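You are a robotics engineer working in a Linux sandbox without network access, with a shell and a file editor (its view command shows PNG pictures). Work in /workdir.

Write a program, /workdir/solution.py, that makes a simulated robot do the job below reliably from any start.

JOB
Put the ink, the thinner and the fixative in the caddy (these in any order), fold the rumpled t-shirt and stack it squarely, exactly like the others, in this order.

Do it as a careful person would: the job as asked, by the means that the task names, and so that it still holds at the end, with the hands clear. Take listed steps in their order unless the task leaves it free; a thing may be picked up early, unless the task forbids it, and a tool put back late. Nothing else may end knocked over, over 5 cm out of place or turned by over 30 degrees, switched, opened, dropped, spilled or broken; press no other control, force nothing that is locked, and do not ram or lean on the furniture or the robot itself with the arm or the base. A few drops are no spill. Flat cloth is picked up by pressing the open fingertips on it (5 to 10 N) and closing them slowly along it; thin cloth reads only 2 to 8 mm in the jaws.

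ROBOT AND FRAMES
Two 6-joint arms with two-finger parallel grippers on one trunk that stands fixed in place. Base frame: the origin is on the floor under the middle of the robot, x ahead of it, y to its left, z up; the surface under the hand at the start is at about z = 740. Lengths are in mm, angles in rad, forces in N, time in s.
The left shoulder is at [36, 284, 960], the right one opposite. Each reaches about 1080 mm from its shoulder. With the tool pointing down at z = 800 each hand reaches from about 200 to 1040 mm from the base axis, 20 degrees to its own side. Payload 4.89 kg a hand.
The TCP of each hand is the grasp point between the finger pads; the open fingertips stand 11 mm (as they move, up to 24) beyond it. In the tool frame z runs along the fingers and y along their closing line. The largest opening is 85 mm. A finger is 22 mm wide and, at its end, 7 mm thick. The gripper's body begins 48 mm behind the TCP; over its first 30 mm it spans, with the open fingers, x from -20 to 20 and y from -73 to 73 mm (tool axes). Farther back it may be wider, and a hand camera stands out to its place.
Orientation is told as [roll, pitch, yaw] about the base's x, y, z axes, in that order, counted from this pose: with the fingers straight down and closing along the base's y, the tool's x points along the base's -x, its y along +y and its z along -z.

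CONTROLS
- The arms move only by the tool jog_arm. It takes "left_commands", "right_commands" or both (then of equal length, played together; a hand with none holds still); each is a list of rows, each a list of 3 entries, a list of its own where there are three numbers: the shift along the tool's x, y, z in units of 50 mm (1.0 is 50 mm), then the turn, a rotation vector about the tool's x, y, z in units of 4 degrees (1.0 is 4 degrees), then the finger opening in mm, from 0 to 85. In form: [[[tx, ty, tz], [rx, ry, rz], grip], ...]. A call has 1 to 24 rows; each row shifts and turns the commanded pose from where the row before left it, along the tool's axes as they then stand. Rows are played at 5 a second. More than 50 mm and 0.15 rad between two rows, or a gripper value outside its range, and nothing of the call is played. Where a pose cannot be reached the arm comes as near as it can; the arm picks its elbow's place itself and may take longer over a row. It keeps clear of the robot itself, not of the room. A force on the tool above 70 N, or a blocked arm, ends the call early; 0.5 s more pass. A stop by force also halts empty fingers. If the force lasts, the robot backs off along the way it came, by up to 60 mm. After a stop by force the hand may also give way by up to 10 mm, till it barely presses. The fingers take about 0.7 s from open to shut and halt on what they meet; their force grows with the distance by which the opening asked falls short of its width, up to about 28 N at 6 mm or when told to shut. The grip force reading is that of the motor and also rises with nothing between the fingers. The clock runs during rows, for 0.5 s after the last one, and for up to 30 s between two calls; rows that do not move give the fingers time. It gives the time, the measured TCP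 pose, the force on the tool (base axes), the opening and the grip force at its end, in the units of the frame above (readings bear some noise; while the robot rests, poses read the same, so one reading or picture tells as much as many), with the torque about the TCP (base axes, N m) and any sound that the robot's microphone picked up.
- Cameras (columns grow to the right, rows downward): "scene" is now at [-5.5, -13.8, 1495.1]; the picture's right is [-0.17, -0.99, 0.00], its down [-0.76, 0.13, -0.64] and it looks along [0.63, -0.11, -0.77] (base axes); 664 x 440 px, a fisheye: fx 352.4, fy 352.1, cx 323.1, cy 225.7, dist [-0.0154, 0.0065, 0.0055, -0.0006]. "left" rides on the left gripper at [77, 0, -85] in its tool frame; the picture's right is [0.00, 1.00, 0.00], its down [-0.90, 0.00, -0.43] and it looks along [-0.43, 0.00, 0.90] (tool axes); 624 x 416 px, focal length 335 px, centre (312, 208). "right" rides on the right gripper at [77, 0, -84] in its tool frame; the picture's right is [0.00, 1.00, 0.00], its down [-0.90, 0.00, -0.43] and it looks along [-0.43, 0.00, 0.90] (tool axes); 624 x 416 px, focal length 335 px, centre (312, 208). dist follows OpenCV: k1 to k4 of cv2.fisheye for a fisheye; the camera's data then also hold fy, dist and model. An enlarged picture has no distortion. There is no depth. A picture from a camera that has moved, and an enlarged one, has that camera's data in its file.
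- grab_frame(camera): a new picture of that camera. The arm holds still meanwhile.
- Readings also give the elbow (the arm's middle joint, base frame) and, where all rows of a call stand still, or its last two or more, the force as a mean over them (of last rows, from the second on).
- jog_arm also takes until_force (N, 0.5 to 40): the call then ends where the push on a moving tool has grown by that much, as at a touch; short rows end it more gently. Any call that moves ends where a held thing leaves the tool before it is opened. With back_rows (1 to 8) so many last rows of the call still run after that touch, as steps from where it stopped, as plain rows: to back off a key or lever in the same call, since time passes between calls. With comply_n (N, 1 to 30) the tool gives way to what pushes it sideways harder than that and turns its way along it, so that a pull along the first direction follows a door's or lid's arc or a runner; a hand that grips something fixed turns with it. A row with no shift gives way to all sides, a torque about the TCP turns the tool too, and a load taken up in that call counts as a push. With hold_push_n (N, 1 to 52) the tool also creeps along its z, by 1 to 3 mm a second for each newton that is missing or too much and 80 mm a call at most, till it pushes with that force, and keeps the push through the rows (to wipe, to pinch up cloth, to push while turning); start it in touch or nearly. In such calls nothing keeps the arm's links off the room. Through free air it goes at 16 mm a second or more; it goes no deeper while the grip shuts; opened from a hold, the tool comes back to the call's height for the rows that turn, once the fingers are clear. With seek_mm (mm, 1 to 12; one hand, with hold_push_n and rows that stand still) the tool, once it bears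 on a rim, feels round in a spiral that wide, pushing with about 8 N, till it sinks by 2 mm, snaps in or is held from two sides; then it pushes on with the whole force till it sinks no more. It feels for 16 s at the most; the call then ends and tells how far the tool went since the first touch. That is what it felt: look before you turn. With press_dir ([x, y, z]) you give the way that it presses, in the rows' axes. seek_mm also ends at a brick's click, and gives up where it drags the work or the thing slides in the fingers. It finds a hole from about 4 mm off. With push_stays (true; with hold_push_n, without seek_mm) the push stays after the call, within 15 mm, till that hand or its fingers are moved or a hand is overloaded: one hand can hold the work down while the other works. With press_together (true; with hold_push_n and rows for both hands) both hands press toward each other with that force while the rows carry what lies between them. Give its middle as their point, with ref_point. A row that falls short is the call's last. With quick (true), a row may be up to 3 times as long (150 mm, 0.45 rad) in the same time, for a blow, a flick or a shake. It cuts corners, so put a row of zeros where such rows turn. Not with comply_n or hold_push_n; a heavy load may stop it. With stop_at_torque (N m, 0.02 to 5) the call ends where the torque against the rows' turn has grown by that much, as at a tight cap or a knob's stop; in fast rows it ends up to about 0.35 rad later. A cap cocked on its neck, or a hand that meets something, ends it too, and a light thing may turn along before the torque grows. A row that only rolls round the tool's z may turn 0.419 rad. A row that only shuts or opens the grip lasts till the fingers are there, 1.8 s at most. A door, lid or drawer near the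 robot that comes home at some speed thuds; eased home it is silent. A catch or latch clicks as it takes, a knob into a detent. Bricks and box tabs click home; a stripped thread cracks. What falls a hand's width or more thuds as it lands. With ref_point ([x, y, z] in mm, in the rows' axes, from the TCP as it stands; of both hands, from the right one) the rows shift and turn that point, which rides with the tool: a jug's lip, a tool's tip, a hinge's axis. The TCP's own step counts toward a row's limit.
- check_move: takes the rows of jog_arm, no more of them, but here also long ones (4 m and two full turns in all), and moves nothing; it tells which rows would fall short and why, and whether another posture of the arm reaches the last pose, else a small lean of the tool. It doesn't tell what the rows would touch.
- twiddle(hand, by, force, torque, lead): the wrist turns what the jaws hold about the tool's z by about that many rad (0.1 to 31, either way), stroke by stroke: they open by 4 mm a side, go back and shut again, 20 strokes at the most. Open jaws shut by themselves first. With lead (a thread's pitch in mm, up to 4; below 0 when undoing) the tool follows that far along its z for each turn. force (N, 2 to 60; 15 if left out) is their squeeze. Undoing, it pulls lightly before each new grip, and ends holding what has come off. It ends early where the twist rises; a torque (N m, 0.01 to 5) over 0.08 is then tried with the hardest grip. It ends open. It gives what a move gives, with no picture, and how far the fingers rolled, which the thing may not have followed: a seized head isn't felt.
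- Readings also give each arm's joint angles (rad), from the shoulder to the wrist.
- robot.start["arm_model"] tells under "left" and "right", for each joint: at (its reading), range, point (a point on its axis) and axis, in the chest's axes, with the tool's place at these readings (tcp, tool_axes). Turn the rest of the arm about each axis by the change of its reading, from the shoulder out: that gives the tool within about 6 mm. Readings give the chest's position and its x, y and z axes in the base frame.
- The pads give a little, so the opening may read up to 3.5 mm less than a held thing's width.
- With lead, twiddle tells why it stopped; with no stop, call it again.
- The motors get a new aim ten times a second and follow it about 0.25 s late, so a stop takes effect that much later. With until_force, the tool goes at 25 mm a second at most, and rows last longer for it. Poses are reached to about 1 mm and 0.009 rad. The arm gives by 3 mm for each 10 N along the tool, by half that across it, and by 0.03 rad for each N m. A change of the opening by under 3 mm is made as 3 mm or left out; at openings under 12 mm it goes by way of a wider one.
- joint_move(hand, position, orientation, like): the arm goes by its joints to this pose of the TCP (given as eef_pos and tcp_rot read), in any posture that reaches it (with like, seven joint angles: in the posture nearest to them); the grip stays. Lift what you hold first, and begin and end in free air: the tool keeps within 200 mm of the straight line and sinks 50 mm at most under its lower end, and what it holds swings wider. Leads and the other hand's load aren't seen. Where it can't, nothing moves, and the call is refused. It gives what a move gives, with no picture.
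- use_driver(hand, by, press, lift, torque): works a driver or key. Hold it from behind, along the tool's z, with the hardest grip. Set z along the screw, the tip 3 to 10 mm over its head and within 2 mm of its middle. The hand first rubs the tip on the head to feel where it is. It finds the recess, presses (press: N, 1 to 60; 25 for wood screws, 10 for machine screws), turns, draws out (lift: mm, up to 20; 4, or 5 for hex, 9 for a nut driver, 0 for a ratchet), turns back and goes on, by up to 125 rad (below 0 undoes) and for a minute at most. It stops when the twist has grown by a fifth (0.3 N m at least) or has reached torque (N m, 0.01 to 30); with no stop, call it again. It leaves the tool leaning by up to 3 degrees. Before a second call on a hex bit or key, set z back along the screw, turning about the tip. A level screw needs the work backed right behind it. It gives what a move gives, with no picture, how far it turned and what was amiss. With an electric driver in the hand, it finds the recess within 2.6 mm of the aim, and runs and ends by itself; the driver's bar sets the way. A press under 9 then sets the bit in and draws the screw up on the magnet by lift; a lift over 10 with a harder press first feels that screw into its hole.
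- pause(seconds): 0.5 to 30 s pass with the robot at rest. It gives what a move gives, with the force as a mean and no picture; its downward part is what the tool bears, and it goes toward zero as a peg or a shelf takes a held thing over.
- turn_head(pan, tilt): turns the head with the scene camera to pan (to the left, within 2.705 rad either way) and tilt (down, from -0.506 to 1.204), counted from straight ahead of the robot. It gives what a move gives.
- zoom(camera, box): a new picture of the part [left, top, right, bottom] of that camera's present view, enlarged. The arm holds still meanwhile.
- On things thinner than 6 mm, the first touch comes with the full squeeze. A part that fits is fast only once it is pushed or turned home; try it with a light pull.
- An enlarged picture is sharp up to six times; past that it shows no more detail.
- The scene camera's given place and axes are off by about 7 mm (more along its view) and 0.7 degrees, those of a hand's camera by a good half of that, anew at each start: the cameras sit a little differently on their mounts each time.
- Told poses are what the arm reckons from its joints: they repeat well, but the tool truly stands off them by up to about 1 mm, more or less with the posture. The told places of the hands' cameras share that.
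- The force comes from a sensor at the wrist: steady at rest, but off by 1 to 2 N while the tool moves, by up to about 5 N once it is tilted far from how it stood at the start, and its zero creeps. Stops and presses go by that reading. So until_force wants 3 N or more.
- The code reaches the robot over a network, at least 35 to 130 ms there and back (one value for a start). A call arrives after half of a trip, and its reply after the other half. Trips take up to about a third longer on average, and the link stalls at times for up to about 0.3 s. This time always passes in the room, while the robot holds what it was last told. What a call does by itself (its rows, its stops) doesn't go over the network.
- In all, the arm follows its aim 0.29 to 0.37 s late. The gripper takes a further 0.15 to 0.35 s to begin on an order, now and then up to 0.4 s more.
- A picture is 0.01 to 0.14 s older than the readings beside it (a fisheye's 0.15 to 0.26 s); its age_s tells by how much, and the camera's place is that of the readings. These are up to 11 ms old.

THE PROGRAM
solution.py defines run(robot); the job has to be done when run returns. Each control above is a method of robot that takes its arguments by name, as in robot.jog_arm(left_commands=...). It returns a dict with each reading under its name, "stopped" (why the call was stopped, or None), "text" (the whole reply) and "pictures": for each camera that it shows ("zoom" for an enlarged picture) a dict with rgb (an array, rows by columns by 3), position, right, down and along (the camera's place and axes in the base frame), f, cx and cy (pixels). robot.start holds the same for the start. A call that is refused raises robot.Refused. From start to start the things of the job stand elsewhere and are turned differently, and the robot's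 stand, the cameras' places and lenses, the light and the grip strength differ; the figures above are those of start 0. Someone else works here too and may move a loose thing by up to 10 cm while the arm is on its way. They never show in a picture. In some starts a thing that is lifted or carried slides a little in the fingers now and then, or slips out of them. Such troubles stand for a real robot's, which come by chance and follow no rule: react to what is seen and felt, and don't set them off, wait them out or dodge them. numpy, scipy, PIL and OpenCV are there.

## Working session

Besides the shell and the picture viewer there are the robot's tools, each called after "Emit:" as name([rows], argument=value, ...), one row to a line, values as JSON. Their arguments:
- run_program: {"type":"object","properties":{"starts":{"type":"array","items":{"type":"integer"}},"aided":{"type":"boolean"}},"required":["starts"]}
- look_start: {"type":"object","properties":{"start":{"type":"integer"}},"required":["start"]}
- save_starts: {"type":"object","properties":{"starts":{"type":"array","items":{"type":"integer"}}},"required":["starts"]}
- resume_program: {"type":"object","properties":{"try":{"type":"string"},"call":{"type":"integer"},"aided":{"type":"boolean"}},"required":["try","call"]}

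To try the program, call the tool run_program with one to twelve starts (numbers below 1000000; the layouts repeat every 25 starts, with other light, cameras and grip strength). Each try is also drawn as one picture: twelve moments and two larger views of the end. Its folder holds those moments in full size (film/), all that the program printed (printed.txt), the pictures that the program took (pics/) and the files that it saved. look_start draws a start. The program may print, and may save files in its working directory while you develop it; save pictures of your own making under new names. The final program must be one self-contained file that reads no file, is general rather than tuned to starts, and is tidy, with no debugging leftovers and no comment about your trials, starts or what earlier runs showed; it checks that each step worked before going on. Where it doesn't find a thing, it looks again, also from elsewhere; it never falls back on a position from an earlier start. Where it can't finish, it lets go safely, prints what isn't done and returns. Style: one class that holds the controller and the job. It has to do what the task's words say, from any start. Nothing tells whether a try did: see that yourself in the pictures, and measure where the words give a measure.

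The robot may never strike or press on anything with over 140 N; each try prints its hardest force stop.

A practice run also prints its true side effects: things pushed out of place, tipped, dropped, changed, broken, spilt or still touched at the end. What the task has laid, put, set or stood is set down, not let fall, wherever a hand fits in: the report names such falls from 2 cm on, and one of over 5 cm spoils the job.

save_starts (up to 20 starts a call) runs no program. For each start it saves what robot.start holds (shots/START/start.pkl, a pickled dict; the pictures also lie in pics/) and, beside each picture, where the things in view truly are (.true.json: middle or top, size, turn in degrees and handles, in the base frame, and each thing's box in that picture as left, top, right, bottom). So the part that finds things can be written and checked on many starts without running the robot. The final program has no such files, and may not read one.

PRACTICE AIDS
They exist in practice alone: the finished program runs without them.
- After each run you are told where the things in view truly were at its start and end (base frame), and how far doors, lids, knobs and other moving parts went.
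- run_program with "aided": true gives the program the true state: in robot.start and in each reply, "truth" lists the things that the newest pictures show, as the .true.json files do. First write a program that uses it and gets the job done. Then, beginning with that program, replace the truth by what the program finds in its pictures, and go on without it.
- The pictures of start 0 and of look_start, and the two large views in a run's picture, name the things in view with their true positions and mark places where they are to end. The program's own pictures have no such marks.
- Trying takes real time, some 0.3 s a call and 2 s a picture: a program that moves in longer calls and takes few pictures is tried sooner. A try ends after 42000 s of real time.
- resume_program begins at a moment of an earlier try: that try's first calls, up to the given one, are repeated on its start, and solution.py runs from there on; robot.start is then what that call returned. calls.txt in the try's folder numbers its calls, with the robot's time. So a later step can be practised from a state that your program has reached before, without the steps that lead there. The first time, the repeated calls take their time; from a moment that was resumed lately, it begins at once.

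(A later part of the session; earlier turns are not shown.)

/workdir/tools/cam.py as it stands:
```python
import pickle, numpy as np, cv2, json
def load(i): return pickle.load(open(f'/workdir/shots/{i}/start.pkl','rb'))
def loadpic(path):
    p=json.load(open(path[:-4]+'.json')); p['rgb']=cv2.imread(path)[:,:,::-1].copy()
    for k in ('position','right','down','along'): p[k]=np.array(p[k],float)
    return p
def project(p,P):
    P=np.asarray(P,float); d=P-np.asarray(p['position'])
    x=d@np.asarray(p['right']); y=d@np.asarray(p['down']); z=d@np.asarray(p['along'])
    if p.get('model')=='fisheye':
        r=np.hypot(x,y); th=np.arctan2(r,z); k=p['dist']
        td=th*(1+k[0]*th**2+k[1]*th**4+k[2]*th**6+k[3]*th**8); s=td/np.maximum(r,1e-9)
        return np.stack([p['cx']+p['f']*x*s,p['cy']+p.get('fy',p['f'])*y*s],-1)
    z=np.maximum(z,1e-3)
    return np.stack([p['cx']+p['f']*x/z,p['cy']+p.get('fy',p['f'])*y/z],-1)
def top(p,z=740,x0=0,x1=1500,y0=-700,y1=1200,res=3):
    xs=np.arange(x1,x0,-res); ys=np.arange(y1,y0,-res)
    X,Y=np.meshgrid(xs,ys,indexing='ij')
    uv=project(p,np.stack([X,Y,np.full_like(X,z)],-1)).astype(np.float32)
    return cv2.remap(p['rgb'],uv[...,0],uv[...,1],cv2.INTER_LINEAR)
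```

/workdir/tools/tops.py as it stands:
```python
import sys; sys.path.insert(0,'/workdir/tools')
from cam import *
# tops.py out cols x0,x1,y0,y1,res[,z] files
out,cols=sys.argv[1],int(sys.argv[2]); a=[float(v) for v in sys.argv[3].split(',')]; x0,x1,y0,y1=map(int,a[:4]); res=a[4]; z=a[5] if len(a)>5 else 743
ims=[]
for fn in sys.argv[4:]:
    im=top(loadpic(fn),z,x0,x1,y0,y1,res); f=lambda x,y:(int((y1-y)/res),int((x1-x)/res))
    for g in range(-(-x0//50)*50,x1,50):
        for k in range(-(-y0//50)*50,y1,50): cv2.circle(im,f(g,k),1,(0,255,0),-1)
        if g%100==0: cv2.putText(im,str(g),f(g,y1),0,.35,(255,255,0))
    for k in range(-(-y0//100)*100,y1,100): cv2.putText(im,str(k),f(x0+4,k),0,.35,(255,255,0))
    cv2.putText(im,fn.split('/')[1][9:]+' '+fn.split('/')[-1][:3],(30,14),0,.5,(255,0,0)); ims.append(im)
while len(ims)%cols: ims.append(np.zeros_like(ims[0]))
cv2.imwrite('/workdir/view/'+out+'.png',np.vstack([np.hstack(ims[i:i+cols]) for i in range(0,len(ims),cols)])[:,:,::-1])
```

```bash
cd /workdir; ls runs/008_start144 runs/008_start144/pics | head -120; cat runs/008_start144/log.txt | cut -c1-210 | sed -n 22,90p
```

```text
runs/008_start144:
calls.txt
film
film.png
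log.txt
mask066.png
mask091.png
mask126.png
mask149.png
pics
printed.txt
solution.py

runs/008_start144/pics:
000_left.json
000_left.png
000_right.json
000_right.png
000_scene.json
000_scene.png
005_right.json
005_right.png
010_right.json
010_right.png
016_right.json
016_right.png
021_right.json
021_right.png
027_right.json
027_right.png
032_right.json
032_right.png
050_left.json
050_left.png
051_scene.json
051_scene.png
065_left.json
065_left.png
066_scene.json
066_scene.png
076_zoom.json
076_zoom.png
088_left.json
088_left.png
100_left.json
100_left.png
108_zoom.json
108_zoom.png
110_zoom.json
110_zoom.png
117_right.json
117_right.png
120_right.json
120_right.png
122_zoom.json
122_zoom.png
   truth {'own_corners': [[792.0, -167.0, 741.0], [864.0, -175.0, 741.0], [896.0, -288.0, 741.0], [834.0, -93.0, 741.0]], 'neck': [946.0, -221.0, 745.0], 'top_z': 851.0, 'lies_open': 0.21}
[b] t=32.5 real=76 stop=None | l [520.1, 450.1, 1049.9] F[-0.3, -0.2, 0.1] w85.3 g0.2 | r [478.9, 21.4, 802.5] F[0.3, -0.3, 0.3] w60.1 g0.1
[] t=34.1 real=80 stop=None | l [520.1, 450.0, 1050.0] F[-0.3, -0.4, 0.1] w85.3 g0.0 | r [478.8, 21.4, 802.5] F[0.1, -0.4, 0.9] w29.6 g24.4
[b] t=37.1 real=90 stop=None | l [520.2, 449.9, 1050.0] F[0.0, -0.1, 0.4] w85.3 g0.1 | r [688.0, -286.8, 891.6] F[-0.1, 0.2, -0.8] w29.6 g24.7
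   truth {'own_corners': [[792.0, -167.0, 741.0], [864.0, -175.0, 741.0], [896.0, -288.0, 741.0], [834.0, -93.0, 741.0]], 'neck': [946.0, -221.0, 745.0], 'top_z': 851.0, 'lies_open': 0.21}
[b] t=38.6 real=97 stop=None | l [520.0, 450.1, 1050.0] F[-0.1, 0.0, 0.0] w85.3 g0.1 | r [689.5, -286.5, 807.3] F[0.4, -0.4, 0.2] w29.6 g24.7
[] t=39.9 real=101 stop=None | l [520.1, 450.0, 1050.0] F[0.0, -0.2, 0.3] w85.3 g0.0 | r [689.6, -286.6, 807.2] F[-0.2, -0.3, 0.3] w42.0 g0.2
[b] t=41.3 real=104 stop=None | l [520.1, 450.0, 1049.9] F[-0.1, -0.4, 0.2] w85.3 g0.1 | r [689.2, -286.7, 930.5] F[0.2, -0.4, -0.3] w42.0 g0.1
[over] t=45.0 real=113 stop=None | l [827.1, -50.2, 929.6] F[0.1, -0.1, 0.2] w35.9 g0.1 | r [941.1, -285.3, 928.3] F[0.0, -0.1, -0.2] w35.9 g0.0
[over] t=46.2 real=117 stop=None | l [828.7, -79.8, 851.1] F[-0.5, 0.5, 0.7] w35.9 g0.0 | r [941.5, -254.9, 850.6] F[0.4, -0.1, 0.0] w35.9 g0.0
[down] t=47.6 real=139 stop=None | l [828.4, -78.4, 764.7] F[-0.3, -0.6, 2.9] w35.9 g0.0 | r [941.0, -254.7, 765.5] F[0.3, 0.0, 4.0] w36.3 g0.3
[shut] t=50.0 real=248 stop=None | l [828.2, -79.5, 765.9] F[0.9, -0.4, 4.9] w5.7 g2.5 | r [941.8, -254.7, 766.5] F[0.1, -0.8, 7.5] w4.8 g2.9
[lay1] t=58.6 real=605 stop=None | l [718.9, 361.7, 769.1] F[-0.6, -0.3, 2.5] w3.1 g24.9 | r [718.9, -62.8, 767.5] F[-0.4, 0.2, 1.0] w2.3 g25.3
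[open] t=60.2 real=652 stop=None | l [719.0, 361.7, 769.0] F[0.2, 0.0, 0.4] w31.9 g0.0 | r [718.8, -62.7, 767.4] F[-0.2, -0.3, 0.1] w32.3 g0.0
[off] t=61.4 real=676 stop=None | l [719.8, 361.6, 858.8] F[-0.2, -0.4, -0.2] w31.9 g0.0 | r [719.7, -63.4, 857.4] F[0.1, -0.4, -0.5] w32.3 g0.0
[park] t=64.2 real=683 stop=None | l [520.3, 559.7, 1051.4] F[0.6, -0.5, 0.0] w35.9 g0.2 | r [519.2, -329.1, 1049.6] F[0.3, -0.4, -0.2] w36.3 g0.1
[look] t=66.9 real=688 stop=None | l [529.3, 149.6, 1214.2] F[-0.1, -0.1, 0.1] w85.3 g0.1 | r [519.8, -330.0, 1049.4] F[0.1, -0.6, -0.3] w36.3 g0.0
   truth {'own_corners': [[422.0, 244.0, 742.0], [443.0, -52.0, 747.0], [653.0, -95.0, 741.0], [702.0, 354.0, 747.0]], 'neck': [585.0, 155.0, 742.0], 'top_z': 774.0, 'lies_open': 0.66}
   truth {'own_corners': [[422.0, 244.0, 742.0], [443.0, -52.0, 747.0], [653.0, -95.0, 741.0], [702.0, 354.0, 747.0]], 'neck': [585.0, 155.0, 742.0], 'top_z': 774.0, 'lies_open': 0.66}
[over] t=70.4 real=699 stop=None | l [420.6, 243.9, 851.1] F[-0.3, -0.1, 0.2] w36.3 g0.1 | r [443.1, -52.7, 848.7] F[0.4, -0.7, -0.1] w36.3 g0.0
[down] t=71.8 real=714 stop=None | l [423.4, 243.7, 765.0] F[-0.1, 0.4, 6.6] w36.8 g0.1 | r [443.4, -52.2, 765.2] F[-0.6, -1.5, 3.0] w36.3 g0.0
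[shut] t=73.2 real=751 stop=None | l [423.0, 244.5, 766.2] F[1.8, -0.8, 10.1] w3.1 g24.7 | r [444.2, -52.1, 766.0] F[1.6, -0.7, 6.7] w1.7 g24.4
[lay2] t=81.8 real=964 stop=None | l [769.0, 295.1, 767.2] F[-2.7, -0.7, 6.0] w3.1 g24.3 | r [768.2, 4.5, 766.9] F[-2.2, 0.6, 5.3] w1.7 g24.5
[open] t=84.2 real=1018 stop=None | l [769.2, 294.8, 767.7] F[-0.5, -0.3, 0.2] w31.9 g0.1 | r [768.7, 4.2, 767.8] F[-0.4, -0.2, 0.3] w31.5 g0.0
[off] t=85.4 real=1039 stop=None | l [768.0, 294.8, 855.2] F[0.0, -0.3, 0.2] w31.9 g0.0 | r [768.3, 4.1, 854.7] F[0.0, -0.4, -0.4] w31.5 g0.0
[park] t=88.4 real=1045 stop=None | l [519.0, 558.9, 1050.0] F[0.4, -0.4, 0.4] w35.9 g0.2 | r [518.4, -327.8, 1050.4] F[0.6, -0.4, -0.3] w35.7 g0.1
[look] t=91.1 real=1050 stop=None | l [551.2, 202.3, 1274.1] F[-0.6, -0.4, 0.3] w85.3 g0.0 | r [521.6, -330.4, 1050.6] F[0.3, 0.0, -0.5] w35.7 g0.1
   truth {'own_corners': [[778.0, 293.0, 751.0], [764.0, 7.0, 744.0], [463.0, -43.0, 742.0], [459.0, 404.0, 747.0]], 'neck': [355.0, 178.0, 742.0], 'top_z': 765.0, 'lies_open': 0.94}
   truth {'own_corners': [[778.0, 293.0, 751.0], [764.0, 7.0, 744.0], [463.0, -43.0, 742.0], [459.0, 404.0, 747.0]], 'neck': [355.0, 178.0, 742.0], 'top_z': 765.0, 'lies_open': 0.94}
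[over] t=94.6 real=1060 stop=None | l [765.2, 7.4, 850.4] F[0.1, -0.2, 0.5] w36.3 g0.1 | r [470.6, -27.8, 850.9] F[0.2, -0.2, 0.4] w35.7 g0.1
[down] t=96.1 real=1080 stop=None | l [764.3, 6.9, 765.1] F[-1.1, 0.0, 4.1] w36.8 g0.4 | r [471.5, -28.0, 766.2] F[-1.7, -0.7, 9.2] w36.3 g0.4
[shut] t=98.2 real=1140 stop=None | l [763.9, 7.6, 766.3] F[-1.2, 0.9, 6.4] w2.7 g25.1 | r [472.0, -26.8, 767.2] F[1.3, 2.7, 11.2] w4.0 g8.8
[fold] t=101.2 real=1224 stop=None | l [769.1, 96.0, 775.2] F[0.1, -0.2, 0.6] w2.3 g24.8 | r [483.3, 152.8, 771.4] F[0.3, -1.3, 1.9] w3.6 g8.3
[open] t=102.8 real=1273 stop=None | l [769.0, 95.9, 775.3] F[0.1, -0.3, 0.6] w32.3 g0.0 | r [483.2, 152.8, 770.9] F[0.5, -0.2, 0.9] w31.5 g0.1
[off] t=104.0 real=1301 stop=None | l [769.5, 95.5, 865.1] F[0.0, -0.7, 0.1] w32.3 g0.2 | r [483.7, 152.9, 861.2] F[-0.2, 0.2, -0.5] w31.5 g0.1
[park] t=107.4 real=1315 stop=None | l [517.4, 557.9, 1050.3] F[0.0, -0.2, 0.3] w36.3 g0.1 | r [519.0, -329.8, 1050.0] F[0.0, -0.1, -0.6] w35.7 g0.1
   truth {'own_corners': [[786.0, 285.0, 751.0], [770.0, 100.0, 750.0], [474.0, 139.0, 761.0], [459.0, 404.0, 747.0]], 'neck': [357.0, 174.0, 742.0], 'top_z': 772.0, 'lies_open': 0.77}
[over] t=111.7 real=1326 stop=None | l [497.9, 367.8, 850.3] F[0.0, -0.1, 0.6] w36.3 g0.0 | r [778.4, 292.8, 851.1] F[0.9, 0.3, -0.8] w35.7 g0.1
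[down] t=113.1 real=1341 stop=None | l [498.4, 366.7, 765.3] F[-0.7, -0.2, 4.3] w36.8 g0.1 | r [769.7, 286.5, 773.3] F[-0.2, 0.0, 4.1] w35.9 g0.2
[shut] t=114.5 real=1388 stop=None | l [499.1, 367.4, 766.3] F[-0.2, 0.2, 12.9] w4.4 g7.0 | r [769.2, 285.8, 769.2] F[1.0, -1.3, 6.4] w2.1 g25.0
[fold] t=117.5 real=1500 stop=None | l [484.1, 183.5, 774.6] F[0.5, 0.2, 0.7] w4.0 g6.4 | r [768.8, 201.8, 774.7] F[1.1, 0.9, 0.6] w2.1 g24.6
[open] t=119.0 real=1552 stop=None | l [484.0, 183.4, 774.5] F[0.1, 0.1, 0.5] w31.9 g0.1 | r [769.0, 201.9, 773.6] F[1.0, 0.0, 0.2] w31.9 g0.0
[off] t=120.2 real=1580 stop=None | l [483.8, 183.6, 863.2] F[0.4, -0.1, 0.1] w31.9 g0.0 | r [768.1, 202.1, 863.2] F[0.5, -0.4, -0.5] w31.9 g0.1
[park] t=124.0 real=1594 stop=None | l [519.2, 559.6, 1050.8] F[0.2, -0.3, 0.1] w35.9 g0.0 | r [519.5, -330.1, 1049.2] F[1.0, 0.1, -0.6] w35.9 g0.0
[look] t=126.6 real=1601 stop=None | l [565.1, 177.0, 1085.9] F[0.0, -0.1, 0.2] w85.3 g0.1 | r [519.8, -330.3, 1050.3] F[0.3, -0.7, -0.2] w35.9 g0.0
   truth {'own_corners': [[775.0, 205.0, 757.0], [773.0, 113.0, 750.0], [477.0, 146.0, 762.0], [456.0, 221.0, 761.0]], 'neck': [363.0, 181.0, 742.0], 'top_z': 775.0, 'lies_open': 0.56}
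strip 7.538408549466246 453.63004180434945 [(40, -102, 100), (80, -101, 102), (120, -100, 99), (160, -99, 95), (200, -99, 95), (240, -98, 97), (280, -98, 99), (320, -98, 101), (360, -97, 101), (400, -96, 100), 
[over] t=130.0 real=1611 stop=None | l [776.1, 229.1, 850.4] F[-0.3, 0.2, 0.2] w36.8 g0.1 | r [765.1, 75.7, 850.1] F[0.1, 0.2, -0.1] w35.9 g0.1
[down] t=131.3 real=1622 stop=None | l [776.0, 237.7, 775.1] F[-0.1, 0.2, 0.4] w36.8 g0.0 | r [764.6, 66.3, 775.3] F[0.2, 0.3, -0.2] w35.9 g0.1
[press] t=133.3 real=1666 stop=None | l [776.0, 234.2, 768.3] F[-1.1, 2.2, 6.8] w37.2 g1.2 | r [765.3, 70.5, 768.2] F[0.3, -0.9, 6.3] w35.9 g0.6
[shut] t=135.9 real=1744 stop=None | l [775.7, 233.4, 769.5] F[-1.3, 0.3, 7.2] w4.0 g24.8 | r [765.2, 70.9, 768.6] F[0.1, -0.1, 7.4] w3.1 g24.4
[fold] t=140.3 real=1914 stop=None | l [418.6, 260.4, 786.1] F[0.1, 0.2, 1.5] w4.0 g24.8 | r [407.4, 90.2, 786.5] F[0.6, 1.1, 0.7] w3.1 g24.3
[open] t=141.8 real=1975 stop=None | l [418.5, 260.4, 786.1] F[-0.1, 0.3, 0.0] w31.9 g0.1 | r [407.2, 90.1, 786.4] F[0.4, 0.6, -0.1] w31.9 g0.0
[off] t=143.5 real=2016 stop=None | l [419.5, 279.5, 891.9] F[-0.2, 0.1, -0.4] w31.9 g0.0 | r [406.0, 71.4, 892.3] F[0.2, 0.4, -1.0] w31.9 g0.0
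[park] t=146.3 real=2031 stop=None | l [521.1, 559.7, 1049.6] F[0.2, -0.2, 0.0] w35.9 g0.0 | r [520.9, -329.3, 1049.0] F[0.4, -0.1, -0.5] w36.3 g0.1
[look] t=149.0 real=2037 stop=None | l [564.7, 176.8, 1082.9] F[0.2, 0.2, 0.2] w85.3 g0.1 | r [520.9, -330.1, 1050.0] F[0.0, -0.3, -0.2] w36.3 g0.0
   truth {'own_corners': [[378.0, 231.0, 754.0], [374.0, 135.0, 751.0], [482.0, 143.0, 763.0], [462.0, 218.0, 752.0]], 'neck': [371.0, 185.0, 742.0], 'top_z': 777.0, 'lies_open': 0.29}
strip 20.86402719503616 235.18199532513634 [(40, -98, 102), (80, -101, 105), (120, -105, 95), (160, -107, 99), (200, -110, 96), (240, -24, -23)]
[over] t=152.1 real=2045 stop=None | l [563.7, 241.2, 850.0] F[0.5, 0.7, -0.2] w50.4 g0.1 | r [552.0, 77.6, 851.4] F[0.8, 0.0, 0.0] w50.0 g0.0
[down] t=153.3 real=2061 stop=None | l [563.5, 246.9, 774.8] F[0.2, 0.4, 1.4] w50.4 g0.4 | r [552.1, 70.0, 774.4] F[0.4, 0.1, 0.3] w50.4 g0.1
[press] t=155.3 real=2118 stop=None | l [563.8, 245.5, 771.1] F[-0.1, 1.3, 4.4] w50.8 g0.4 | r [552.4, 72.9, 766.9] F[0.0, -1.1, 5.8] w50.4 g1.3
[shut] t=157.9 real=2202 stop=None | l [563.1, 245.8, 772.9] F[-0.4, 0.3, 7.1] w6.3 g19.3 | r [552.2, 73.5, 769.3] F[-0.8, -0.6, 6.6] w6.7 g25.4
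[lift] t=160.5 real=2270 stop=None | l [412.8, 257.2, 1009.3] F[0.1, -0.6, -0.3] w6.3 g19.5 | r [400.1, 79.3, 1008.5] F[0.5, 1.3, -1.4] w6.7 g25.2
   truth {'own_corners': [[410.0, 241.0, 805.0], [383.0, 116.0, 820.0], [396.0, 150.0, 903.0], [397.0, 207.0, 864.0]], 'neck': [428.0, 171.0, 787.0], 'top_z': 1014.0, 'lies_open': 0.09}
[carry] t=164.1 real=2346 stop=None | l [542.6, -121.9, 1032.6] F[0.2, -0.1, -0.3] w6.3 g19.3 | r [540.5, -297.0, 1031.9] F[-0.4, 1.3, -0.4] w6.7 g25.3
   truth {'own_corners': [[531.0, -139.0, 828.0], [516.0, -263.0, 844.0], [530.0, -223.0, 921.0], [524.0, -176.0, 886.0]], 'neck': [554.0, -206.0, 809.0], 'top_z': 1038.0, 'lies_open': 0.09}
[z] t=167.7 real=2439 stop=None | l [297.3, -124.1, 818.6] F[1.7, 0.7, 3.9] w6.3 g19.3 | r [305.6, -296.8, 823.8] F[0.7, 0.1, 0.0] w6.7 g24.8
[open] t=170.2 real=2494 stop=None | l [296.5, -125.2, 816.7] F[-0.4, 0.7, 0.2] w40.3 g0.1 | r [305.6, -296.8, 823.8] F[0.3, -0.1, 0.1] w39.7 g0.1
[off] t=171.8 real=2521 stop=None | l [296.6, -109.7, 924.3] F[-0.2, 0.1, 0.0] w40.3 g0.0 | r [304.8, -312.5, 931.5] F[0.0, 0.3, -0.8] w39.7 g0.2
```

View /workdir/start0/pics/000_scene.png

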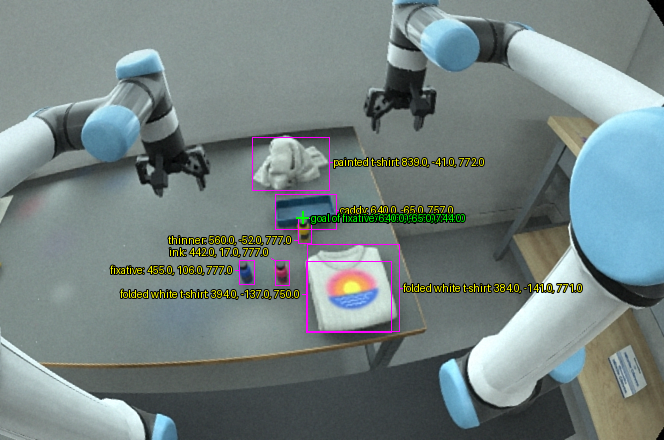

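```bash
cd /workdir; python3 tools/tops.py all 5 100,1200,-700,800,4 $(for i in $(seq 0 24); do echo shots/$i/pics/000_scene.png; done); python3 -c "
import cv2; print(cv2.imread('/workdir/view/all.png').shape)"; cat runs/008_start144/pics/050_left.json
```

```text
(1375, 1875, 3)
{"position": [452.2, 150.0, 1299.7], "right": [0.0033, 1.0, 0.0012], "down": [0.9021, -0.0035, 0.4316], "along": [0.4316, -0.0003, -0.9021], "f": 334.7, "cx": 312.0, "cy": 208.0, "age_s": 0.034}
```

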